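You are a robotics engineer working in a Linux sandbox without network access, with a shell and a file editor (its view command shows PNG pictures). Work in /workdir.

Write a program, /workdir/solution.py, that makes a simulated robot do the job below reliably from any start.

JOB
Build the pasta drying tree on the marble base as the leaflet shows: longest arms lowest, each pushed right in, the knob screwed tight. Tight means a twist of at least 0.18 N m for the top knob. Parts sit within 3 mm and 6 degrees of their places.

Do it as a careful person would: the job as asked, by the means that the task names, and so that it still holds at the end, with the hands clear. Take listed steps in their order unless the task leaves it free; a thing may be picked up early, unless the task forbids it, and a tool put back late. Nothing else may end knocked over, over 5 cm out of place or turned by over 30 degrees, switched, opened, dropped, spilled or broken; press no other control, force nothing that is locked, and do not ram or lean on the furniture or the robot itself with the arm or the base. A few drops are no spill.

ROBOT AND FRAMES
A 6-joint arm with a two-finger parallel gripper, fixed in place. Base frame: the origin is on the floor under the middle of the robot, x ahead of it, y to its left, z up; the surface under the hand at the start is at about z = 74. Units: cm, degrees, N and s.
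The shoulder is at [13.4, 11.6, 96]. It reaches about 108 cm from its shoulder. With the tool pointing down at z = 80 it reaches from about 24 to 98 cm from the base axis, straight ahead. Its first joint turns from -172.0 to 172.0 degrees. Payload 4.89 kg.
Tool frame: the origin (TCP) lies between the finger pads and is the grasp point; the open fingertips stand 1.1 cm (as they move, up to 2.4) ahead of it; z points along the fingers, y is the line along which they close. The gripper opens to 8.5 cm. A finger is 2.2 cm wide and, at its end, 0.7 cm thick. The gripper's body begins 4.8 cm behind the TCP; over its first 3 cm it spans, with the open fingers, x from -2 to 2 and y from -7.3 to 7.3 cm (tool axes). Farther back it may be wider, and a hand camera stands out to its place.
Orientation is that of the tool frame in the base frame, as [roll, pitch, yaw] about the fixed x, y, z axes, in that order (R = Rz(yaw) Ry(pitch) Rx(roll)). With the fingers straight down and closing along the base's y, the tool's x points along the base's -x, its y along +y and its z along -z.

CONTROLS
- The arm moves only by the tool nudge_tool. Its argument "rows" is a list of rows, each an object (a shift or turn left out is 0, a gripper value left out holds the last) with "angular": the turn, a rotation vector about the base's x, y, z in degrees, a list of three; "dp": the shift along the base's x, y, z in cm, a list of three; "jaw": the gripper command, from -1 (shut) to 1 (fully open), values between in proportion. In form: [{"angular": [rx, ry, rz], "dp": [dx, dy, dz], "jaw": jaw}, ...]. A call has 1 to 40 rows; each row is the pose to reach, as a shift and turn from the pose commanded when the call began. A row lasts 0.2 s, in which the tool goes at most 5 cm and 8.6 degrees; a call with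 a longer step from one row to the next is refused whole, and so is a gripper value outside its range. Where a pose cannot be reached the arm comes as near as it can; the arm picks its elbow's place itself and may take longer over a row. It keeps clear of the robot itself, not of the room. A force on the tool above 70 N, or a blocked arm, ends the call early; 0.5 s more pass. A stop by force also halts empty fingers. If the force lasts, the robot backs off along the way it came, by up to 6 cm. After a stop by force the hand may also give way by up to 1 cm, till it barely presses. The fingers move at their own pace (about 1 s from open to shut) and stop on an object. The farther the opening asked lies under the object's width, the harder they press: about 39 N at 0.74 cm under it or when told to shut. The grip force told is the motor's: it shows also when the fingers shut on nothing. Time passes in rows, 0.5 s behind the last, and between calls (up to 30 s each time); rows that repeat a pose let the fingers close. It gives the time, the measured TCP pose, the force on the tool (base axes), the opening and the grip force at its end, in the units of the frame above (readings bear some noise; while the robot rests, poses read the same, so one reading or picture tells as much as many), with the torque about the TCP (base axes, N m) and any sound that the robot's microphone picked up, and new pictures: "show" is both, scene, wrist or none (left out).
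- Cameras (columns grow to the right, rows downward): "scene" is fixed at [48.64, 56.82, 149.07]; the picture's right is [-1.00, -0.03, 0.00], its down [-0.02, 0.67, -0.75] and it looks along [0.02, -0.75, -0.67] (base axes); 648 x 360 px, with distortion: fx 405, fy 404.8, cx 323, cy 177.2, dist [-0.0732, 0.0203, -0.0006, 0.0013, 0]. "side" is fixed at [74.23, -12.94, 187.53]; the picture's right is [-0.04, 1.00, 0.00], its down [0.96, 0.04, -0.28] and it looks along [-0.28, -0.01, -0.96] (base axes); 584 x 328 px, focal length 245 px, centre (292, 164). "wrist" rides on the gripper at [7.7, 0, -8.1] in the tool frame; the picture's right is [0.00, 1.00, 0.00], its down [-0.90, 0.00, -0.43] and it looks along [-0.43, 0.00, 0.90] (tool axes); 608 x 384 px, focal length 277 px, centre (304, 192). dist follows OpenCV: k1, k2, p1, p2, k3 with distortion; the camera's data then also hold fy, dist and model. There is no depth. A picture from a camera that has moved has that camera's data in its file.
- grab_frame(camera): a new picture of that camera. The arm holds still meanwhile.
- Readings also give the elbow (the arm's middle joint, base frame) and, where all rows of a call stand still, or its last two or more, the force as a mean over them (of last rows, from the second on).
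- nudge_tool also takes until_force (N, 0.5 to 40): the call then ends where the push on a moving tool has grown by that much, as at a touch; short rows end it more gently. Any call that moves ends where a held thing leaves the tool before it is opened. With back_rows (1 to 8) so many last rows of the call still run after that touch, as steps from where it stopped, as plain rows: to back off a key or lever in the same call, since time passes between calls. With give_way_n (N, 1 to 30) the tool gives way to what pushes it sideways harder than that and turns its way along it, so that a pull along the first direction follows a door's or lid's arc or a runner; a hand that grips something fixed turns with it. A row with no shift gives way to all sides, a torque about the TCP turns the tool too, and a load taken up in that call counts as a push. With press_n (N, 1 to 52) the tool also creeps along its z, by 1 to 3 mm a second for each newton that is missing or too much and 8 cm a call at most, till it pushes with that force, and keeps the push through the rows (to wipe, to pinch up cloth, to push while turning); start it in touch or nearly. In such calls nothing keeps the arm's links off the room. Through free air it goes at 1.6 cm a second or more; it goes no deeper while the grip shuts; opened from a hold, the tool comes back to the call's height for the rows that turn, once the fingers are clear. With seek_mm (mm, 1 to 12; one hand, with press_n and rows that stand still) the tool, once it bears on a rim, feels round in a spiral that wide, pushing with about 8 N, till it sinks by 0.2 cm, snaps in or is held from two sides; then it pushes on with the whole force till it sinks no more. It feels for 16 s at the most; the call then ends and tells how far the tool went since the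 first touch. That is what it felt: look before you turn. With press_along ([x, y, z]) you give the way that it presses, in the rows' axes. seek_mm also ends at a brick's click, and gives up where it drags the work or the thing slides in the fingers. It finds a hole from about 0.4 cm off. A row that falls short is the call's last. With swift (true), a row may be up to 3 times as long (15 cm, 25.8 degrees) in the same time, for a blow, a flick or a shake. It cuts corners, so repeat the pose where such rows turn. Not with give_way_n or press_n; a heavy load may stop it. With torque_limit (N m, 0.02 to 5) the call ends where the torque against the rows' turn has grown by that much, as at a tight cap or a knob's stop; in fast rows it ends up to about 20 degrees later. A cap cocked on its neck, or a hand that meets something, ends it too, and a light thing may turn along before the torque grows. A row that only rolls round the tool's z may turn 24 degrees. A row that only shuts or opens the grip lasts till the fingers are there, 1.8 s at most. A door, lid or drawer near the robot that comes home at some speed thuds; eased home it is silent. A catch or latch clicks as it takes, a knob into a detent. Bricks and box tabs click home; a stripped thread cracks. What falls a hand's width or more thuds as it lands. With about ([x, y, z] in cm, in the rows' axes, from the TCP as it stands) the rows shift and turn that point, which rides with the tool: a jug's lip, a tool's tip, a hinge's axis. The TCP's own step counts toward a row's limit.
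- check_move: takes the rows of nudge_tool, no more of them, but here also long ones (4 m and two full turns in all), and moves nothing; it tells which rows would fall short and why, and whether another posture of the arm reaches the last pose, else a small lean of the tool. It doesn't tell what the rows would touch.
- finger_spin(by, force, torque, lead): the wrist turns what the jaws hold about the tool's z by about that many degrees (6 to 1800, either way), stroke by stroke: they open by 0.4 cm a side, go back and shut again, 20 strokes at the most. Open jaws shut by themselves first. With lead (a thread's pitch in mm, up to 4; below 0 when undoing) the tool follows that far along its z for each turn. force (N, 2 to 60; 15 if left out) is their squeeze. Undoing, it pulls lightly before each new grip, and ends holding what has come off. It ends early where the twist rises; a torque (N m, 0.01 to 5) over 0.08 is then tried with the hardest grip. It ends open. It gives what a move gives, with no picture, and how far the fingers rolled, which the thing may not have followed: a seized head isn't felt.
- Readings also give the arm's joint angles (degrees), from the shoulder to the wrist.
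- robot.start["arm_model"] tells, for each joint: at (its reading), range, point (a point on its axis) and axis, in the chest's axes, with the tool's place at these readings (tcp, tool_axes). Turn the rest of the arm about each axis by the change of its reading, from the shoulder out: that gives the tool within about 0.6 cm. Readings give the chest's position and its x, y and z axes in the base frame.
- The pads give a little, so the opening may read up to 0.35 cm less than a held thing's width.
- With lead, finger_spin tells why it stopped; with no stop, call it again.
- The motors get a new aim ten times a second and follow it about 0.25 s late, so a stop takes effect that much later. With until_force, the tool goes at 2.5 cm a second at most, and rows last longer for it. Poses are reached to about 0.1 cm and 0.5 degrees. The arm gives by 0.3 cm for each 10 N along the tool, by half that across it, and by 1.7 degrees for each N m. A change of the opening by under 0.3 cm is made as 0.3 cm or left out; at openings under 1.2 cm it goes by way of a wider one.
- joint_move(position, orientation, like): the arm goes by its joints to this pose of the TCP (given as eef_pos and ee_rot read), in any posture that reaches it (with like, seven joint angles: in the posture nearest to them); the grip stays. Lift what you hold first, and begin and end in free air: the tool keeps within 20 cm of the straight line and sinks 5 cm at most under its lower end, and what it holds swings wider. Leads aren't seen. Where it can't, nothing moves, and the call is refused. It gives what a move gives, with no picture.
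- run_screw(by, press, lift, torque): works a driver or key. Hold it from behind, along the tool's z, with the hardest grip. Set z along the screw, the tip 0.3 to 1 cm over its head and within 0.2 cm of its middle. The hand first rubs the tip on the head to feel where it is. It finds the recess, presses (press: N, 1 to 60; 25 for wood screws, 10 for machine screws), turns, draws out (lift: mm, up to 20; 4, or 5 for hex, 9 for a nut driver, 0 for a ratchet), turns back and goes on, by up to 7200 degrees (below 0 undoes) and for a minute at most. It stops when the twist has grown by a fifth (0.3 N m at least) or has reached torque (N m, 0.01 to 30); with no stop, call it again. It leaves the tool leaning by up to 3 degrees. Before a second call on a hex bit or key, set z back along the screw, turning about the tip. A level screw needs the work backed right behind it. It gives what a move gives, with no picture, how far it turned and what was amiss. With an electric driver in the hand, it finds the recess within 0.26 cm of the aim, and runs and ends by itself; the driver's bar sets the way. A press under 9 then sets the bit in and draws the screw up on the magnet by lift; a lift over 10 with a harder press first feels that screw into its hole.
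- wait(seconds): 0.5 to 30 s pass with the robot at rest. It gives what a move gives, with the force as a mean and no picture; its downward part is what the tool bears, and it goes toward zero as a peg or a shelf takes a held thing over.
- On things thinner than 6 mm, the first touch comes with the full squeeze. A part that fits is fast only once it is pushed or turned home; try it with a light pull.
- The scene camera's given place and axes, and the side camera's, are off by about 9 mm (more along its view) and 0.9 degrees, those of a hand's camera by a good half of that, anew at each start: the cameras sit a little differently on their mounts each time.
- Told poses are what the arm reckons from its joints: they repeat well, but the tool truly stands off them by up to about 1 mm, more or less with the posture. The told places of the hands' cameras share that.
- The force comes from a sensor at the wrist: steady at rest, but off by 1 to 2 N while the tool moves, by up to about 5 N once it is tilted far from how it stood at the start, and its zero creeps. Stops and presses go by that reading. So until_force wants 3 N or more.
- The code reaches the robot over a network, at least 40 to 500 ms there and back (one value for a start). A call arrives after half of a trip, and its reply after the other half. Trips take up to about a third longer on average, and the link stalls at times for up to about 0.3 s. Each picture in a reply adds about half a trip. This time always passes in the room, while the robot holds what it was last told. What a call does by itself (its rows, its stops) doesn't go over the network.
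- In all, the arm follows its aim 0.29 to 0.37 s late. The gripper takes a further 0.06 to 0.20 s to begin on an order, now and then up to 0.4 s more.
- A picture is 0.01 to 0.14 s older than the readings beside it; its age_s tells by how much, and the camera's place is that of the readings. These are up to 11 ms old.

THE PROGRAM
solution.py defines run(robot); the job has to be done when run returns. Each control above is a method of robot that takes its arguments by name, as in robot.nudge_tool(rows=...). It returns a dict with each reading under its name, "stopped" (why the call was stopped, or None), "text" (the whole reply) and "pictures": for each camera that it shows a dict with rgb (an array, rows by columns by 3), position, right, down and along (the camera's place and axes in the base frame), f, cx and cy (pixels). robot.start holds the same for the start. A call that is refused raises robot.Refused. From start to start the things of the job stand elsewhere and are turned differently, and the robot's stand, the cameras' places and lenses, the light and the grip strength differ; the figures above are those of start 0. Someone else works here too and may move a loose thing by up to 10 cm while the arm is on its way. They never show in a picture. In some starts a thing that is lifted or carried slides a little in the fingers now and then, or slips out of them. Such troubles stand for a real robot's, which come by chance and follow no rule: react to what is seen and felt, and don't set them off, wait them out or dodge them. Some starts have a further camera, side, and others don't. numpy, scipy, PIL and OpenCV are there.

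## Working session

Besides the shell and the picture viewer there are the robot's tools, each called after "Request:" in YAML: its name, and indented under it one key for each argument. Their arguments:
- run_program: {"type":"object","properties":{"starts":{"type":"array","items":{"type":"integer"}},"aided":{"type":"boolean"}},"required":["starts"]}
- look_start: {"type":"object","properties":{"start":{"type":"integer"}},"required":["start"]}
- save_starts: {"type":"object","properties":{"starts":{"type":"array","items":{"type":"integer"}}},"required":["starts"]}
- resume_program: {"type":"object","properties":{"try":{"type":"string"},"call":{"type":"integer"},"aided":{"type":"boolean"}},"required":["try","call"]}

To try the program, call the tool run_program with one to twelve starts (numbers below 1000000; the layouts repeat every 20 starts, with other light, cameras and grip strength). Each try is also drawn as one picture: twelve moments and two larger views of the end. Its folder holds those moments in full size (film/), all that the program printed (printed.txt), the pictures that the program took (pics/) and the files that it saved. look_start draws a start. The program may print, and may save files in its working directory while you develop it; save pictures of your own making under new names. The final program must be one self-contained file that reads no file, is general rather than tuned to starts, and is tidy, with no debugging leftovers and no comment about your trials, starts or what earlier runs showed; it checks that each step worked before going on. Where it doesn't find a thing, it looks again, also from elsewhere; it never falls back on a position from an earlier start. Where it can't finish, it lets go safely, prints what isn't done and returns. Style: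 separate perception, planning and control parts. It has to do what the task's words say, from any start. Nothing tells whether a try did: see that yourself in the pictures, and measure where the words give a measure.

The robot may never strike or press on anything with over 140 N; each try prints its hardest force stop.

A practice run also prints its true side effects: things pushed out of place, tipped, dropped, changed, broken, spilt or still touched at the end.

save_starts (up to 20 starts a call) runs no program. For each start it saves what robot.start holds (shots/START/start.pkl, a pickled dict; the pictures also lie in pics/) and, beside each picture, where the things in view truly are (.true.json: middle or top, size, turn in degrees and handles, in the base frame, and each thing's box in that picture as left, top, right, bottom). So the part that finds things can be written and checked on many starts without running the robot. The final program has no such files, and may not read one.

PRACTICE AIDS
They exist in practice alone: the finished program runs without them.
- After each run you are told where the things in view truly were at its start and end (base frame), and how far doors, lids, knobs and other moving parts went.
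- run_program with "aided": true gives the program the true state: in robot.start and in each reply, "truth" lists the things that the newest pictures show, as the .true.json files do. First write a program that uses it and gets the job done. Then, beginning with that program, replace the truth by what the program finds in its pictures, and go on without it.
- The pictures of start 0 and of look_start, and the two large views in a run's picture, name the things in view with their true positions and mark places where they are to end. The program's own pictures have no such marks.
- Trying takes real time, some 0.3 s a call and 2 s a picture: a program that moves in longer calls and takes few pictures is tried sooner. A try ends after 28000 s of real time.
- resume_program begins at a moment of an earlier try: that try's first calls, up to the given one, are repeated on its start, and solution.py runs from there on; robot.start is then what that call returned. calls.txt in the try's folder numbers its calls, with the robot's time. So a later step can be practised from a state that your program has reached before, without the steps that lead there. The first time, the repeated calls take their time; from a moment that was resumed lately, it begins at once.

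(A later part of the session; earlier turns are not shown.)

Request:
run_program:
  starts: [1064,1065,1066,1067,1068,1069,1070,1071,1072,1073,1074,1075]

```text
start 1064: the program ran to its end; ended at 1421 s after 630 calls; force stops 0; side effects: none; picture: runs/041_start1064/film.png
truly, at the start (base frame, cm): marble base middle [49.9, -26.9, 88.0], turned -123.0 degrees; long sleeve middle [37.1, -36.7, 79.0], turned 55.0 degrees; pale hub middle [56.3, -9.6, 75.2], turned 27.0 degrees; long arm middle [71.2, 9.0, 76.1], turned -47.0 degrees; long arm middle [26.7, -45.6, 76.1], turned -35.0 degrees; long arm middle [61.8, 0.3, 76.1], turned -47.0 degrees; long arm middle [23.0, -50.8, 76.1], turned -35.0 degrees; short sleeve middle [4.7, -53.2, 75.8], turned 134.0 degrees; dark hub middle [83.1, 1.9, 75.2], turned -174.0 degrees; medium arm middle [66.5, 4.7, 76.1], turned -47.0 degrees; medium arm middle [19.4, -56.1, 76.1], turned -35.0 degrees; medium arm middle [28.6, -43.0, 76.1], turned -35.0 degrees; medium arm middle [64.1, 2.5, 76.1], turned -47.0 degrees; short sleeve middle [30.8, -29.6, 75.8], turned -151.0 degrees; pale hub middle [76.2, 15.5, 75.2], turned -34.0 degrees; short arm middle [59.4, -1.8, 76.1], turned -47.0 degrees
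truly, at the end (base frame, cm): marble base middle [49.9, -26.9, 88.0], turned -123.0 degrees; long sleeve middle [49.9, -26.9, 81.4], turned 57.0 degrees; pale hub middle [49.9, -26.9, 99.6], turned 13.0 degrees; long arm middle [58.5, -25.2, 87.3], turned 11.0 degrees; long arm middle [48.2, -18.3, 87.3], turned 101.0 degrees; long arm middle [51.5, -35.6, 87.3], turned -79.0 degrees; long arm middle [41.2, -28.7, 87.3], turned -168.0 degrees; short sleeve middle [49.9, -26.9, 90.6], turned 86.0 degrees; dark hub middle [49.9, -26.9, 93.6], turned -125.0 degrees; medium arm middle [44.0, -22.6, 93.4], turned 143.0 degrees; medium arm middle [54.2, -21.0, 93.4], turned 54.0 degrees; medium arm middle [55.9, -31.2, 93.4], turned -36.0 degrees; medium arm middle [45.7, -33.0, 93.4], turned -124.0 degrees; short sleeve middle [49.9, -26.9, 96.6], turned -100.0 degrees; pale hub middle [49.9, -26.9, 87.6], turned -78.0 degrees; short arm middle [48.6, -21.3, 99.4], turned -77.0 degrees
The tree is built and its knob is tight.

start 1065: the program ran to its end; ended at 1151 s after 472 calls; force stops 0; side effects: wh pt sleeve2 is still touched; picture: runs/041_start1065/film.png
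truly, at the start (base frame, cm): marble base middle [61.9, -34.2, 88.0], turned -146.0 degrees; long sleeve middle [41.4, -70.0, 79.0], turned 74.0 degrees; pale hub middle [71.8, -19.4, 75.2], turned 22.0 degrees; long arm middle [102.5, -8.4, 76.1], turned -73.0 degrees; long arm middle [42.3, -46.8, 76.1], turned -43.0 degrees; long arm middle [90.2, -12.0, 76.1], turned -73.0 degrees; long arm middle [38.0, -51.5, 76.1], turned -43.0 degrees; short sleeve middle [52.8, -59.9, 75.8], turned 114.0 degrees; dark hub middle [89.7, -29.3, 75.2], turned 165.0 degrees; medium arm middle [96.3, -10.2, 76.1], turned -73.0 degrees; medium arm middle [33.6, -56.3, 76.1], turned -43.0 degrees; medium arm middle [44.5, -44.5, 76.1], turned -43.0 degrees; medium arm middle [93.3, -11.1, 76.1], turned -73.0 degrees; short sleeve middle [70.6, -47.5, 75.8], turned -137.0 degrees; pale hub middle [109.5, 0.1, 75.2], turned 62.0 degrees; short arm middle [87.1, -12.9, 76.1], turned -73.0 degrees
truly, at the end (base frame, cm): marble base middle [61.9, -34.2, 88.0], turned -146.0 degrees; long sleeve middle [61.9, -34.3, 81.4], turned 102.0 degrees; pale hub middle [71.8, -19.4, 75.2], turned 22.0 degrees; long arm middle [60.2, -42.9, 87.3], turned 79.0 degrees; long arm middle [53.2, -32.6, 87.3], turned 169.0 degrees; long arm middle [70.6, -35.9, 87.3], turned 170.0 degrees; long arm middle [63.6, -25.6, 87.3], turned 79.0 degrees; short sleeve middle [61.9, -34.2, 90.6], turned 90.0 degrees; dark hub middle [61.9, -34.2, 93.6], turned 123.0 degrees; medium arm middle [66.0, -40.2, 93.4], turned 125.0 degrees; medium arm middle [68.0, -30.2, 93.4], turned 33.0 degrees; medium arm middle [55.9, -38.4, 93.4], turned 35.0 degrees; medium arm middle [57.9, -28.1, 93.4], turned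 -57.0 degrees; short sleeve middle [54.3, 7.4, 111.8], turned 1.0 degrees; pale hub middle [61.9, -34.3, 87.6], turned 169.0 degrees; short arm middle [86.9, -13.0, 76.1], turned -73.0 degrees
Setback: the short sleeve is not in the hand.
Setback: the short sleeve has swung round in the fingers.
Setback: the dark hub is not where it was.
Setback: the short sleeve is not where it was.
Setback: the short sleeve does not sit where it belongs.
Setback: the short sleeve has swung round in the fingers.
Setback: no place was found for the short sleeve.
Setback: no place was found for the short sleeve.
Setback: no place was found for the short sleeve.
Setback: no place was found for the short sleeve.
Setback: no place was found for the short sleeve.
Not done: a short sleeve is not built in; a pale hub is not built in; a short arm is not built in; a short arm is not built in; a short arm is not built in; a short arm is not built in; a knob is not built in; the knob is not tight.

start 1066: the program ran to its end; ended at 1175 s after 409 calls; force stops 0; side effects: none; picture: runs/041_start1066/film.png
truly, at the start (base frame, cm): marble base middle [49.3, -45.4, 88.0], turned -41.0 degrees; long sleeve middle [35.3, -51.4, 79.0], turned -93.0 degrees; pale hub middle [65.3, -38.2, 75.2], turned -34.0 degrees; long arm middle [83.9, -22.4, 76.1], turned -62.0 degrees; long arm middle [30.4, -63.3, 76.1], turned -33.0 degrees; long arm middle [72.6, -28.4, 76.1], turned -62.0 degrees; long arm middle [26.9, -68.7, 76.1], turned -33.0 degrees; short sleeve middle [32.3, -83.4, 75.8], turned -77.0 degrees; dark hub middle [69.2, -47.6, 75.2], turned -10.0 degrees; medium arm middle [78.3, -25.4, 76.1], turned -62.0 degrees; medium arm middle [23.4, -74.0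, 76.1], turned -33.0 degrees; medium arm middle [32.1, -60.6, 76.1], turned -33.0 degrees; medium arm middle [75.4, -26.9, 76.1], turned -62.0 degrees; short sleeve middle [24.3, -89.9, 75.8], turned 160.0 degrees; pale hub middle [100.7, -25.8, 75.2], turned 98.0 degrees; short arm middle [69.8, -29.9, 76.1], turned -62.0 degrees
truly, at the end (base frame, cm): marble base middle [49.3, -45.4, 88.0], turned -41.0 degrees; long sleeve middle [49.3, -45.5, 81.4], turned -91.0 degrees; pale hub middle [49.3, -45.4, 99.6], turned -177.0 degrees; long arm middle [48.7, -36.6, 87.3], turned -86.0 degrees; long arm middle [58.1, -44.8, 87.3], turned 4.0 degrees; long arm middle [49.9, -54.2, 87.3], turned -86.0 degrees; long arm middle [40.5, -45.9, 87.3], turned -177.0 degrees; short sleeve middle [49.3, -45.4, 96.6], turned -24.0 degrees; dark hub middle [49.3, -45.4, 93.6], turned -42.0 degrees; medium arm middle [54.7, -50.3, 93.4], turned -42.0 degrees; medium arm middle [43.8, -40.5, 93.4], turned 138.0 degrees; medium arm middle [44.4, -50.8, 93.4], turned -132.0 degrees; medium arm middle [54.1, -39.9, 93.4], turned 48.0 degrees; short sleeve middle [49.3, -45.4, 90.6], turned 177.0 degrees; pale hub middle [49.3, -45.4, 87.6], turned 94.0 degrees; short arm middle [49.0, -39.6, 99.4], turned -87.0 degrees
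The tree is built and its knob is tight.

start 1067: the program ran to its end; ended at 1043 s after 401 calls; force stops 0; side effects: none; picture: runs/041_start1067/film.png
truly, at the start (base frame, cm): marble base middle [49.6, -38.1, 88.0], turned 33.0 degrees; long sleeve middle [30.0, -75.1, 79.0], turned 71.0 degrees; pale hub middle [68.7, -23.8, 75.2], turned -95.0 degrees; long arm middle [83.3, -3.1, 76.1], turned -37.0 degrees; long arm middle [32.6, -48.2, 76.1], turned -40.0 degrees; long arm middle [75.5, -13.2, 76.1], turned -37.0 degrees; long arm middle [28.6, -53.2, 76.1], turned -40.0 degrees; short sleeve middle [35.9, -65.6, 75.8], turned -156.0 degrees; dark hub middle [68.3, -50.0, 75.2], turned 41.0 degrees; medium arm middle [79.4, -8.2, 76.1], turned -37.0 degrees; medium arm middle [24.5, -58.1, 76.1], turned -40.0 degrees; medium arm middle [34.7, -45.8, 76.1], turned -40.0 degrees; medium arm middle [77.5, -10.7, 76.1], turned -37.0 degrees; short sleeve middle [17.4, -63.5, 75.8], turned 151.0 degrees; pale hub middle [82.2, -43.1, 75.2], turned 46.0 degrees; short arm middle [73.6, -15.8, 76.1], turned -37.0 degrees
truly, at the end (base frame, cm): marble base middle [49.6, -38.1, 88.0], turned 33.0 degrees; long sleeve middle [49.7, -38.1, 81.4], turned 139.0 degrees; pale hub middle [49.7, -38.1, 99.6], turned -102.0 degrees; long arm middle [51.4, -29.4, 87.3], turned -102.0 degrees; long arm middle [58.3, -39.9, 87.3], turned -12.0 degrees; long arm middle [41.0, -36.2, 87.3], turned 168.0 degrees; long arm middle [47.8, -46.6, 87.3], turned -102.0 degrees; short sleeve middle [49.6, -38.1, 90.6], turned -160.0 degrees; dark hub middle [49.6, -38.0, 93.6], turned 122.0 degrees; medium arm middle [45.7, -31.9, 93.4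], turned -57.0 degrees; medium arm middle [43.3, -41.8, 93.4], turned -149.0 degrees; medium arm middle [53.4, -44.3, 93.4], turned -59.0 degrees; medium arm middle [55.9, -34.2, 93.4], turned 32.0 degrees; short sleeve middle [49.6, -38.1, 96.6], turned 94.0 degrees; pale hub middle [49.7, -38.0, 87.6], turned 168.0 degrees; short arm middle [51.0, -32.4, 99.4], turned 77.0 degrees
The tree is built and its knob is tight.

start 1068: the program ran to its end; ended at 1249 s after 461 calls; force stops 0; side effects: none; picture: runs/041_start1068/film.png
truly, at the start (base frame, cm): marble base middle [49.8, -35.8, 88.0], turned -148.0 degrees; long sleeve middle [33.3, -67.1, 79.0], turned 144.0 degrees; pale hub middle [75.0, -29.8, 75.2], turned -8.0 degrees; long arm middle [86.6, -1.7, 76.1], turned -56.0 degrees; long arm middle [28.1, -50.0, 76.1], turned -41.0 degrees; long arm middle [75.9, -8.8, 76.1], turned -56.0 degrees; long arm middle [24.0, -54.9, 76.1], turned -41.0 degrees; short sleeve middle [44.6, -62.1, 75.8], turned -26.0 degrees; dark hub middle [64.4, -21.2, 75.2], turned 54.0 degrees; medium arm middle [81.2, -5.3, 76.1], turned -56.0 degrees; medium arm middle [19.8, -59.7, 76.1], turned -41.0 degrees; medium arm middle [30.2, -47.6, 76.1], turned -41.0 degrees; medium arm middle [78.6, -7.1, 76.1], turned -56.0 degrees; short sleeve middle [58.1, -48.9, 75.8], turned 133.0 degrees; pale hub middle [86.8, -25.2, 75.2], turned 176.0 degrees; short arm middle [73.3, -10.6, 76.1], turned -56.0 degrees
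truly, at the end (base frame, cm): marble base middle [49.8, -35.8, 88.0], turned -148.0 degrees; long sleeve middle [49.8, -35.8, 81.4], turned -157.0 degrees; pale hub middle [49.8, -35.8, 99.6], turned -104.0 degrees; long arm middle [51.9, -27.2, 87.3], turned -104.0 degrees; long arm middle [47.7, -44.4, 87.3], turned -104.0 degrees; long arm middle [58.4, -37.9, 87.3], turned -14.0 degrees; long arm middle [41.3, -33.8, 87.3], turned 167.0 degrees; short sleeve middle [49.8, -35.8, 96.6], turned -82.0 degrees; dark hub middle [49.8, -35.8, 93.6], turned 32.0 degrees; medium arm middle [45.8, -29.7, 93.4], turned -57.0 degrees; medium arm middle [56.1, -32.0, 93.4], turned 31.0 degrees; medium arm middle [43.6, -39.7, 93.4], turned -148.0 degrees; medium arm middle [53.7, -42.0, 93.4], turned -58.0 degrees; short sleeve middle [49.8, -35.8, 90.6], turned 7.0 degrees; pale hub middle [49.8, -35.8, 87.6], turned 77.0 degrees; short arm middle [51.2, -30.1, 99.4], turned -104.0 degrees
Setback: the fingers met something on their way to the knob.
The tree is built and its knob is tight.

start 1069: the program ran to its end; ended at 1105 s after 411 calls; force stops 0; side effects: none; picture: runs/041_start1069/film.png
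truly, at the start (base frame, cm): marble base middle [59.5, -39.4, 88.0], turned 124.0 degrees; long sleeve middle [12.8, -71.3, 79.0], turned -53.0 degrees; pale hub middle [44.6, -31.3, 75.2], turned -152.0 degrees; long arm middle [80.6, -4.2, 76.1], turned -46.0 degrees; long arm middle [31.5, -54.9, 76.1], turned -49.0 degrees; long arm middle [71.4, -13.1, 76.1], turned -46.0 degrees; long arm middle [26.7, -59.1, 76.1], turned -49.0 degrees; short sleeve middle [44.4, -55.8, 75.8], turned 175.0 degrees; dark hub middle [79.6, -23.6, 75.2], turned -123.0 degrees; medium arm middle [76.0, -8.7, 76.1], turned -46.0 degrees; medium arm middle [21.8, -63.3, 76.1], turned -49.0 degrees; medium arm middle [33.9, -52.8, 76.1], turned -49.0 degrees; medium arm middle [73.7, -10.9, 76.1], turned -46.0 degrees; short sleeve middle [36.6, -38.2, 75.8], turned -66.0 degrees; pale hub middle [73.6, -30.9, 75.2], turned -75.0 degrees; short arm middle [69.1, -15.3, 76.1], turned -46.0 degrees
truly, at the end (base frame, cm): marble base middle [59.5, -39.4, 88.0], turned 124.0 degrees; long sleeve middle [59.5, -39.4, 81.4], turned -4.0 degrees; pale hub middle [59.5, -39.4, 99.6], turned 169.0 degrees; long arm middle [61.3, -30.8, 87.3], turned -101.0 degrees; long arm middle [50.9, -37.8, 87.3], turned -11.0 degrees; long arm middle [57.8, -48.1, 87.3], turned -102.0 degrees; long arm middle [68.2, -41.1, 87.3], turned 169.0 degrees; short sleeve middle [59.5, -39.5, 90.6], turned 154.0 degrees; dark hub middle [59.5, -39.5, 93.6], turned -146.0 degrees; medium arm middle [55.4, -33.4, 93.4], turned -55.0 degrees; medium arm middle [63.5, -45.6, 93.4], turned -57.0 degrees; medium arm middle [65.6, -35.4, 93.4], turned 34.0 degrees; medium arm middle [53.5, -43.5, 93.4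], turned -146.0 degrees; short sleeve middle [59.5, -39.5, 96.6], turned -102.0 degrees; pale hub middle [59.5, -39.4, 87.6], turned -101.0 degrees; short arm middle [60.7, -33.7, 99.4], turned -101.0 degrees
The tree is built and its knob is tight.

start 1070: the program ran to its end; ended at 1428 s after 536 calls; force stops 0; side effects: none; picture: runs/041_start1070/film.png
truly, at the start (base frame, cm): marble base middle [52.4, -46.9, 88.0], turned -29.0 degrees; long sleeve middle [34.1, -50.3, 79.0], turned -130.0 degrees; pale hub middle [79.3, -59.3, 75.2], turned -155.0 degrees; long arm middle [88.5, -8.9, 76.1], turned -37.0 degrees; long arm middle [31.7, -62.9, 76.1], turned -32.0 degrees; long arm middle [80.7, -19.1, 76.1], turned -37.0 degrees; long arm middle [28.2, -68.3, 76.1], turned -32.0 degrees; short sleeve middle [48.4, -65.9, 75.8], turned -158.0 degrees; dark hub middle [67.9, -29.4, 75.2], turned -180.0 degrees; medium arm middle [84.6, -14.0, 76.1], turned -37.0 degrees; medium arm middle [24.8, -73.7, 76.1], turned -32.0 degrees; medium arm middle [33.4, -60.2, 76.1], turned -32.0 degrees; medium arm middle [82.7, -16.5, 76.1], turned -37.0 degrees; short sleeve middle [38.1, -79.9, 75.8], turned -61.0 degrees; pale hub middle [88.6, -31.1, 75.2], turned 75.0 degrees; short arm middle [78.8, -21.6, 76.1], turned -37.0 degrees
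truly, at the end (base frame, cm): marble base middle [52.4, -46.9, 88.0], turned -29.0 degrees; long sleeve middle [52.4, -46.9, 81.4], turned -138.0 degrees; pale hub middle [52.4, -46.9, 87.6], turned -74.0 degrees; long arm middle [60.8, -44.2, 87.3], turned -162.0 degrees; long arm middle [43.9, -49.3, 87.3], turned -164.0 degrees; long arm middle [54.9, -55.3, 87.3], turned -74.0 degrees; long arm middle [50.1, -38.3, 87.3], turned 105.0 degrees; short sleeve middle [52.4, -46.9, 96.6], turned -178.0 degrees; dark hub middle [52.4, -46.9, 93.6], turned 61.0 degrees; medium arm middle [46.0, -43.4, 93.4], turned -28.0 degrees; medium arm middle [55.9, -40.4, 93.4], turned 62.0 degrees; medium arm middle [48.9, -53.3, 93.4], turned -119.0 degrees; medium arm middle [58.8, -50.5, 93.4], turned -29.0 degrees; short sleeve middle [52.4, -46.9, 90.6], turned -2.0 degrees; pale hub middle [52.4, -46.9, 99.6], turned -164.0 degrees; short arm middle [53.9, -52.5, 99.4], turned -76.0 degrees
Setback: the pale hub does not sit where it belongs.
Setback: the pale hub is not where it was.
Setback: the pale hub does not sit where it belongs.
Setback: the knob is not where it was.
The tree is built and its knob is tight.

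start 1071: the program ran to its end; ended at 1173 s after 437 calls; force stops 0; side effects: none; picture: runs/041_start1071/film.png
truly, at the start (base frame, cm): marble base middle [65.7, -29.7, 88.0], turned 46.0 degrees; long sleeve middle [56.0, -38.4, 79.0], turned 73.0 degrees; pale hub middle [90.6, -24.1, 75.2], turned 146.0 degrees; long arm middle [80.8, -3.9, 76.1], turned -19.0 degrees; long arm middle [40.3, -51.4, 76.1], turned -50.0 degrees; long arm middle [76.7, -16.0, 76.1], turned -19.0 degrees; long arm middle [35.4, -55.6, 76.1], turned -50.0 degrees; short sleeve middle [45.6, -41.7, 75.8], turned 175.0 degrees; dark hub middle [82.9, -42.8, 75.2], turned 66.0 degrees; medium arm middle [78.8, -10.0, 76.1], turned -19.0 degrees; medium arm middle [30.5, -59.7, 76.1], turned -50.0 degrees; medium arm middle [42.7, -49.4, 76.1], turned -50.0 degrees; medium arm middle [77.8, -13.0, 76.1], turned -19.0 degrees; short sleeve middle [75.5, -39.4, 75.8], turned 120.0 degrees; pale hub middle [105.5, -0.9, 75.2], turned 7.0 degrees; short arm middle [75.7, -19.1, 76.1], turned -19.0 degrees
truly, at the end (base frame, cm): marble base middle [65.7, -29.7, 88.0], turned 46.0 degrees; long sleeve middle [65.8, -29.7, 81.4], turned 14.0 degrees; pale hub middle [65.7, -29.8, 99.6], turned 91.0 degrees; long arm middle [74.6, -29.5, 87.3], turned 2.0 degrees; long arm middle [65.9, -38.5, 87.3], turned -89.0 degrees; long arm middle [65.7, -20.9, 87.3], turned 91.0 degrees; long arm middle [56.9, -29.9, 87.3], turned 1.0 degrees; short sleeve middle [65.7, -29.7, 96.6], turned -145.0 degrees; dark hub middle [65.8, -29.8, 93.6], turned 135.0 degrees; medium arm middle [71.0, -34.9, 93.4], turned -45.0 degrees; medium arm middle [60.6, -24.5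, 93.4], turned 134.0 degrees; medium arm middle [60.7, -35.0, 93.4], turned -134.0 degrees; medium arm middle [70.9, -24.5, 93.4], turned 46.0 degrees; short sleeve middle [65.7, -29.8, 90.6], turned -1.0 degrees; pale hub middle [65.8, -29.7, 87.6], turned 91.0 degrees; short arm middle [71.5, -29.5, 99.4], turned 3.0 degrees
The tree is built and its knob is tight.

start 1072: the program ran to its end; ended at 1152 s after 423 calls; force stops 0; side effects: none; picture: runs/041_start1072/film.png
truly, at the start (base frame, cm): marble base middle [59.2, -33.1, 88.0], turned 45.0 degrees; long sleeve middle [31.8, -73.0, 79.0], turned 137.0 degrees; pale hub middle [83.7, -32.4, 75.2], turned -96.0 degrees; long arm middle [82.7, -0.3, 76.1], turned -36.0 degrees; long arm middle [38.6, -43.4, 76.1], turned -48.0 degrees; long arm middle [75.2, -10.7, 76.1], turned -36.0 degrees; long arm middle [33.9, -47.7, 76.1], turned -48.0 degrees; short sleeve middle [24.6, -56.9, 75.8], turned -176.0 degrees; dark hub middle [105.8, -2.2, 75.2], turned -96.0 degrees; medium arm middle [79.0, -5.5, 76.1], turned -36.0 degrees; medium arm middle [29.1, -52.0, 76.1], turned -48.0 degrees; medium arm middle [41.0, -41.2, 76.1], turned -48.0 degrees; medium arm middle [77.1, -8.1, 76.1], turned -36.0 degrees; short sleeve middle [52.3, -48.4, 75.8], turned -37.0 degrees; pale hub middle [107.0, -31.9, 75.2], turned 48.0 degrees; short arm middle [73.3, -13.3, 76.1], turned -36.0 degrees
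truly, at the end (base frame, cm): marble base middle [59.2, -33.1, 88.0], turned 45.0 degrees; long sleeve middle [59.1, -33.1, 81.4], turned -172.0 degrees; pale hub middle [59.2, -33.1, 99.6], turned -180.0 degrees; long arm middle [59.1, -24.2, 87.3], turned -89.0 degrees; long arm middle [59.1, -41.9, 87.3], turned -90.0 degrees; long arm middle [68.0, -32.9, 87.3], turned 2.0 degrees; long arm middle [50.4, -33.0, 87.3], turned 180.0 degrees; short sleeve middle [59.2, -33.1, 96.6], turned -150.0 degrees; dark hub middle [59.2, -33.1, 93.6], turned 44.0 degrees; medium arm middle [64.3, -38.3, 93.4], turned -45.0 degrees; medium arm middle [54.0, -27.9, 93.4], turned -45.0 degrees; medium arm middle [54.0, -38.2, 93.4], turned -135.0 degrees; medium arm middle [64.4, -28.0, 93.4], turned 44.0 degrees; short sleeve middle [59.2, -33.1, 90.6], turned -57.0 degrees; pale hub middle [59.2, -33.1, 87.6], turned 0.0 degrees; short arm middle [53.3, -33.1, 99.4], turned -180.0 degrees
The tree is built and its knob is tight.

start 1073: the program ran to its end; ended at 1128 s after 415 calls; force stops 0; side effects: none; picture: runs/041_start1073/film.png
truly, at the start (base frame, cm): marble base middle [55.6, -48.0, 88.0], turned -141.0 degrees; long sleeve middle [15.4, -65.9, 79.0], turned -88.0 degrees; pale hub middle [90.8, -39.4, 75.2], turned -162.0 degrees; long arm middle [72.6, -17.9, 76.1], turned -11.0 degrees; long arm middle [30.4, -52.6, 76.1], turned -52.0 degrees; long arm middle [70.1, -30.5, 76.1], turned -11.0 degrees; long arm middle [25.3, -56.5, 76.1], turned -52.0 degrees; short sleeve middle [33.6, -73.8, 75.8], turned 158.0 degrees; dark hub middle [79.0, -38.0, 75.2], turned -45.0 degrees; medium arm middle [71.3, -24.2, 76.1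], turned -11.0 degrees; medium arm middle [20.3, -60.5, 76.1], turned -52.0 degrees; medium arm middle [32.9, -50.7, 76.1], turned -52.0 degrees; medium arm middle [70.7, -27.3, 76.1], turned -11.0 degrees; short sleeve middle [26.6, -69.4, 75.8], turned 43.0 degrees; pale hub middle [75.5, -58.0, 75.2], turned -148.0 degrees; short arm middle [69.5, -33.6, 76.1], turned -11.0 degrees
truly, at the end (base frame, cm): marble base middle [55.6, -48.0, 88.0], turned -141.0 degrees; long sleeve middle [55.6, -48.1, 81.4], turned 174.0 degrees; pale hub middle [55.7, -48.0, 87.6], turned 173.0 degrees; long arm middle [56.7, -39.3, 87.3], turned 83.0 degrees; long arm middle [46.9, -46.9, 87.3], turned 173.0 degrees; long arm middle [64.4, -48.8, 87.3], turned -5.0 degrees; long arm middle [54.9, -56.8, 87.3], turned -94.0 degrees; short sleeve middle [55.6, -48.0, 90.6], turned 152.0 degrees; dark hub middle [55.6, -48.0, 93.6], turned -51.0 degrees; medium arm middle [60.2, -53.7, 93.4], turned -51.0 degrees; medium arm middle [50.9, -42.4, 93.4], turned 131.0 degrees; medium arm middle [50.0, -52.6, 93.4], turned -141.0 degrees; medium arm middle [61.3, -43.4, 93.4], turned 39.0 degrees; short sleeve middle [55.6, -48.0, 96.6], turned 103.0 degrees; pale hub middle [55.6, -48.0, 99.6], turned -97.0 degrees; short arm middle [56.2, -42.2, 99.4], turned 84.0 degrees
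The tree is built and its knob is tight.

start 1074: the program ran to its end; ended at 1241 s after 491 calls; force stops 0; side effects: none; picture: runs/041_start1074/film.png
truly, at the start (base frame, cm): marble base middle [60.6, -26.7, 88.0], turned -17.0 degrees; long sleeve middle [57.6, -50.2, 79.0], turned 46.0 degrees; pale hub middle [88.7, 4.2, 75.2], turned -114.0 degrees; long arm middle [86.1, -6.0, 76.1], turned -45.0 degrees; long arm middle [41.2, -36.8, 76.1], turned -45.0 degrees; long arm middle [77.1, -15.0, 76.1], turned -45.0 degrees; long arm middle [36.6, -41.3, 76.1], turned -45.0 degrees; short sleeve middle [35.6, -69.3, 75.8], turned 155.0 degrees; dark hub middle [86.3, -33.5, 75.2], turned 30.0 degrees; medium arm middle [81.6, -10.5, 76.1], turned -45.0 degrees; medium arm middle [32.1, -45.8, 76.1], turned -45.0 degrees; medium arm middle [43.4, -34.5, 76.1], turned -45.0 degrees; medium arm middle [79.3, -12.8, 76.1], turned -45.0 degrees; short sleeve middle [48.9, -54.9, 75.8], turned -178.0 degrees; pale hub middle [105.5, -20.6, 75.2], turned -105.0 degrees; short arm middle [74.8, -17.3, 76.1], turned -45.0 degrees
truly, at the end (base frame, cm): marble base middle [60.6, -26.7, 88.0], turned -17.0 degrees; long sleeve middle [60.5, -26.6, 81.4], turned 64.0 degrees; pale hub middle [60.6, -26.7, 99.6], turned -152.0 degrees; long arm middle [68.3, -22.4, 87.3], turned -151.0 degrees; long arm middle [52.8, -30.8, 87.3], turned -152.0 degrees; long arm middle [56.4, -18.9, 87.3], turned -62.0 degrees; long arm middle [64.7, -34.4, 87.3], turned -62.0 degrees; short sleeve middle [60.6, -26.6, 90.6], turned -166.0 degrees; dark hub middle [60.6, -26.7, 93.6], turned 73.0 degrees; medium arm middle [67.5, -28.9,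 93.4], turned -17.0 degrees; medium arm middle [58.4, -33.7, 93.4], turned -107.0 degrees; medium arm middle [53.5, -24.7, 93.4], turned -15.0 degrees; medium arm middle [62.6, -19.6, 93.4], turned -107.0 degrees; short sleeve middle [60.6, -26.7, 96.6], turned -132.0 degrees; pale hub middle [60.6, -26.6, 87.6], turned 28.0 degrees; short arm middle [57.8, -21.6, 99.4], turned 119.0 degrees
Setback: the short arm is not where it was.
The tree is built and its knob is tight.

start 1075: the program ran to its end; ended at 1061 s after 402 calls; force stops 0; side effects: none; picture: runs/041_start1075/film.png
truly, at the start (base frame, cm): marble base middle [65.5, -31.3, 88.0], turned -113.0 degrees; long sleeve middle [12.9, -58.1, 79.0], turned 49.0 degrees; pale hub middle [56.6, -16.9, 75.2], turned 54.0 degrees; long arm middle [83.6, 2.6, 76.1], turned -54.0 degrees; long arm middle [28.7, -46.5, 76.1], turned -45.0 degrees; long arm middle [73.3, -4.9, 76.1], turned -54.0 degrees; long arm middle [24.2, -51.0, 76.1], turned -45.0 degrees; short sleeve middle [18.3, -68.2, 75.8], turned 111.0 degrees; dark hub middle [101.1, -6.9, 75.2], turned -66.0 degrees; medium arm middle [78.4, -1.1, 76.1], turned -54.0 degrees; medium arm middle [19.7, -55.6, 76.1], turned -45.0 degrees; medium arm middle [31.0, -44.2, 76.1], turned -45.0 degrees; medium arm middle [75.9, -3.0, 76.1], turned -54.0 degrees; short sleeve middle [45.4, -30.5, 75.8], turned 114.0 degrees; pale hub middle [89.0, -26.3, 75.2], turned 151.0 degrees; short arm middle [70.7, -6.7, 76.1], turned -54.0 degrees
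truly, at the end (base frame, cm): marble base middle [65.5, -31.3, 88.0], turned -113.0 degrees; long sleeve middle [65.4, -31.4, 81.4], turned -19.0 degrees; pale hub middle [65.5, -31.3, 99.6], turned 22.0 degrees; long arm middle [62.1, -23.1, 87.3], turned -68.0 degrees; long arm middle [57.3, -34.5, 87.3], turned -159.0 degrees; long arm middle [73.6, -27.8, 87.3], turned -157.0 degrees; long arm middle [68.6, -39.5, 87.3], turned -69.0 degrees; short sleeve middle [65.4, -31.4, 90.6], turned 22.0 degrees; dark hub middle [65.5, -31.3, 93.6], turned 67.0 degrees; medium arm middle [58.7, -28.5, 93.4], turned 157.0 degrees; medium arm middle [72.2, -34.2, 93.4], turned 157.0 degrees; medium arm middle [62.6, -38.1, 93.4], turned -113.0 degrees; medium arm middle [68.3, -24.6, 93.4], turned 67.0 degrees; short sleeve middle [65.4, -31.3, 96.6], turned 77.0 degrees; pale hub middle [65.5, -31.3, 87.6], turned 112.0 degrees; short arm middle [63.3, -25.9, 99.4], turned -68.0 degrees
The tree is built and its knob is tight.
```

View /workdir/runs/041_start1065/film.png

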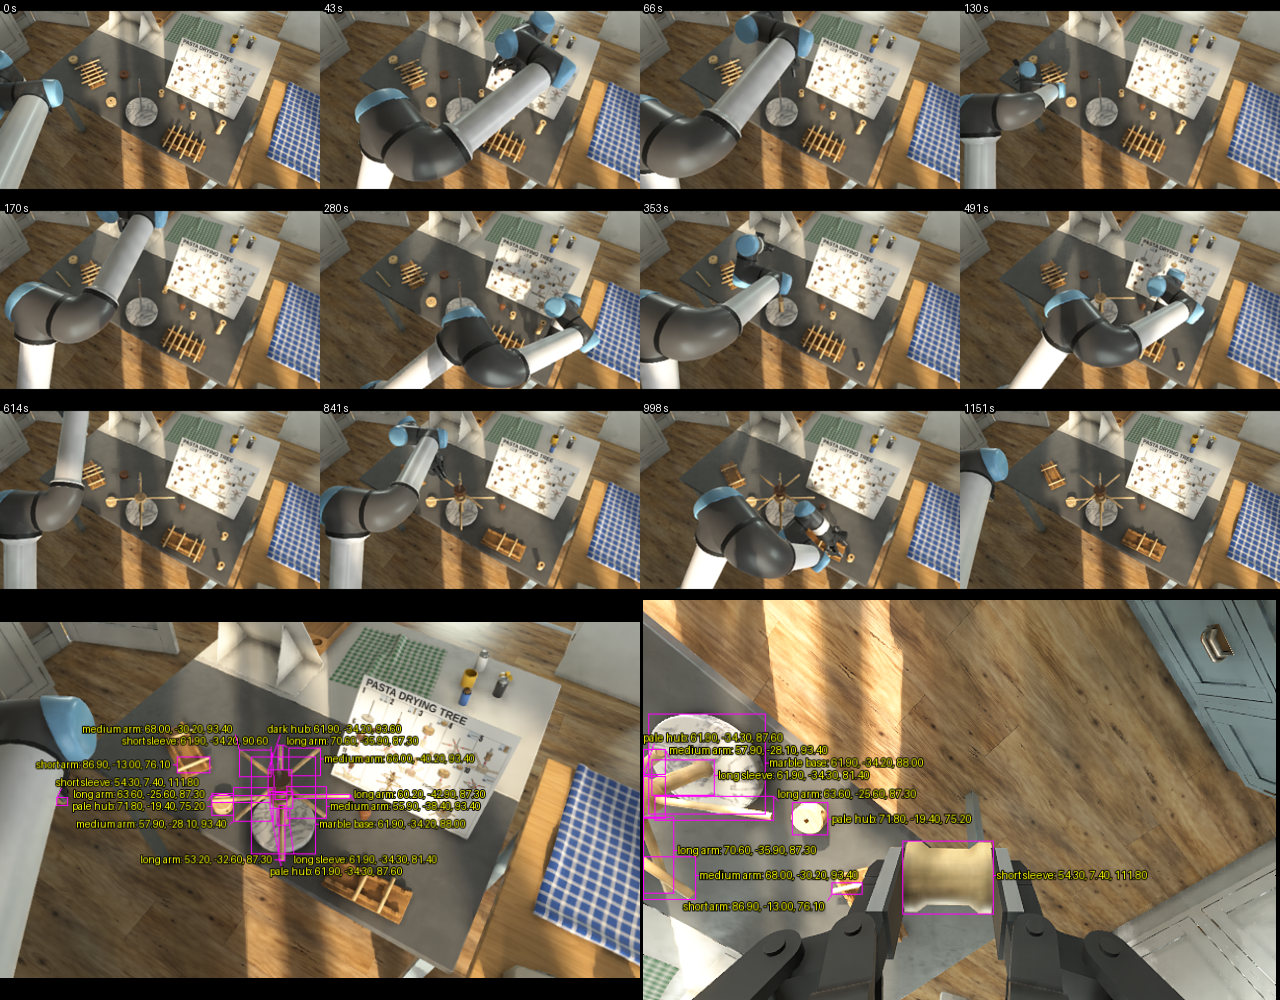

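```bash
cd /workdir; ls runs/041_start1065; ls runs/041_start1065/pics | wc -l; tail -n 130 runs/041_start1065/calls.txt | cut -c1-170
```

```text
calls.txt
film
film.png
pics
printed.txt
solution.py
296
343 838.1 s nudge_tool
344 839.7 s nudge_tool
345 840.6 s nudge_tool
346 841.8 s nudge_tool
347 842.8 s nudge_tool
348 850.2 s nudge_tool
349 851.5 s nudge_tool
350 853.5 s nudge_tool
351 854.4 s nudge_tool
352 857.6 s nudge_tool
353 858.6 s nudge_tool
354 859.9 s nudge_tool
355 860.9 s nudge_tool
356 862.1 s nudge_tool
357 864.5 s nudge_tool
358 866.0 s nudge_tool
359 867.8 s nudge_tool
360 871.1 s nudge_tool
361 872.0 s nudge_tool
362 873.2 s nudge_tool
363 874.2 s nudge_tool
364 875.6 s nudge_tool
365 876.5 s nudge_tool
366 883.9 s nudge_tool
367 885.2 s nudge_tool
368 887.2 s nudge_tool
369 888.1 s nudge_tool
370 891.1 s nudge_tool
371 892.1 s nudge_tool
372 893.5 s nudge_tool
373 894.6 s nudge_tool
374 895.8 s nudge_tool
375 897.9 s nudge_tool
376 899.3 s nudge_tool
377 901.0 s nudge_tool
378 907.2 s nudge_tool
379 908.1 s nudge_tool
380 909.5 s nudge_tool
381 910.5 s nudge_tool
382 912.7 s nudge_tool
383 913.7 s nudge_tool
384 920.8 s nudge_tool
385 922.2 s nudge_tool
386 924.1 s nudge_tool
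387 925.0 s nudge_tool
388 926.5 s nudge_tool
389 927.6 s nudge_tool
390 929.8 s nudge_tool
391 931.3 s nudge_tool
392 932.5 s nudge_tool
393 934.3 s nudge_tool
394 935.7 s nudge_tool
395 937.6 s nudge_tool
396 938.5 s nudge_tool
397 941.9 s nudge_tool
398 942.9 s nudge_tool
399 948.1 s nudge_tool
400 950.3 s nudge_tool
401 951.2 s nudge_tool
402 953.6 s nudge_tool
403 954.6 s nudge_tool
404 956.7 s nudge_tool
405 957.6 s nudge_tool
406 959.7 s nudge_tool
407 960.6 s nudge_tool
408 965.3 s nudge_tool
409 969.6 s nudge_tool
410 970.6 s nudge_tool
411 973.3 s nudge_tool
412 974.2 s nudge_tool
413 976.8 s nudge_tool
414 977.8 s nudge_tool
415 979.6 s nudge_tool
416 980.5 s nudge_tool
417 997.6 s nudge_tool
418 998.6 s nudge_tool
419 999.8 s nudge_tool
420 1001.9 s nudge_tool
421 1003.5 s nudge_tool
422 1005.2 s nudge_tool
423 1008.1 s nudge_tool
424 1009.9 s nudge_tool
425 1011.6 s nudge_tool
426 1012.5 s nudge_tool
427 1018.1 s nudge_tool
428 1022.9 s nudge_tool
429 1023.8 s nudge_tool
430 1026.3 s nudge_tool
431 1027.2 s nudge_tool
432 1029.2 s nudge_tool
433 1030.2 s nudge_tool
434 1032.3 s nudge_tool
435 1033.2 s nudge_tool
436 1038.1 s nudge_tool
437 1041.7 s nudge_tool
438 1042.6 s nudge_tool
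439 1044.7 s nudge_tool
440 1045.6 s nudge_tool
441 1048.2 s nudge_tool
442 1049.1 s nudge_tool
443 1051.2 s nudge_tool
444 1052.1 s nudge_tool
445 1064.3 s nudge_tool
446 1065.4 s nudge_tool
447 1067.4 s nudge_tool
448 1068.3 s nudge_tool
449 1070.7 s nudge_tool
450 1071.6 s nudge_tool
451 1074.2 s nudge_tool
452 1075.1 s nudge_tool
453 1080.0 s nudge_tool
454 1083.4 s nudge_tool
455 1084.3 s nudge_tool
456 1086.7 s nudge_tool
457 1087.6 s nudge_tool
458 1089.8 s nudge_tool
459 1090.8 s nudge_tool
460 1092.8 s nudge_tool
461 1093.8 s nudge_tool
462 1126.7 s nudge_tool
463 1127.7 s nudge_tool
464 1129.1 s nudge_tool
465 1130.0 s nudge_tool
466 1131.2 s nudge_tool
467 1133.6 s nudge_tool
468 1135.8 s nudge_tool
469 1137.5 s nudge_tool
470 1142.9 s nudge_tool
471 1143.8 s nudge_tool
472 1150.5 s nudge_tool
```

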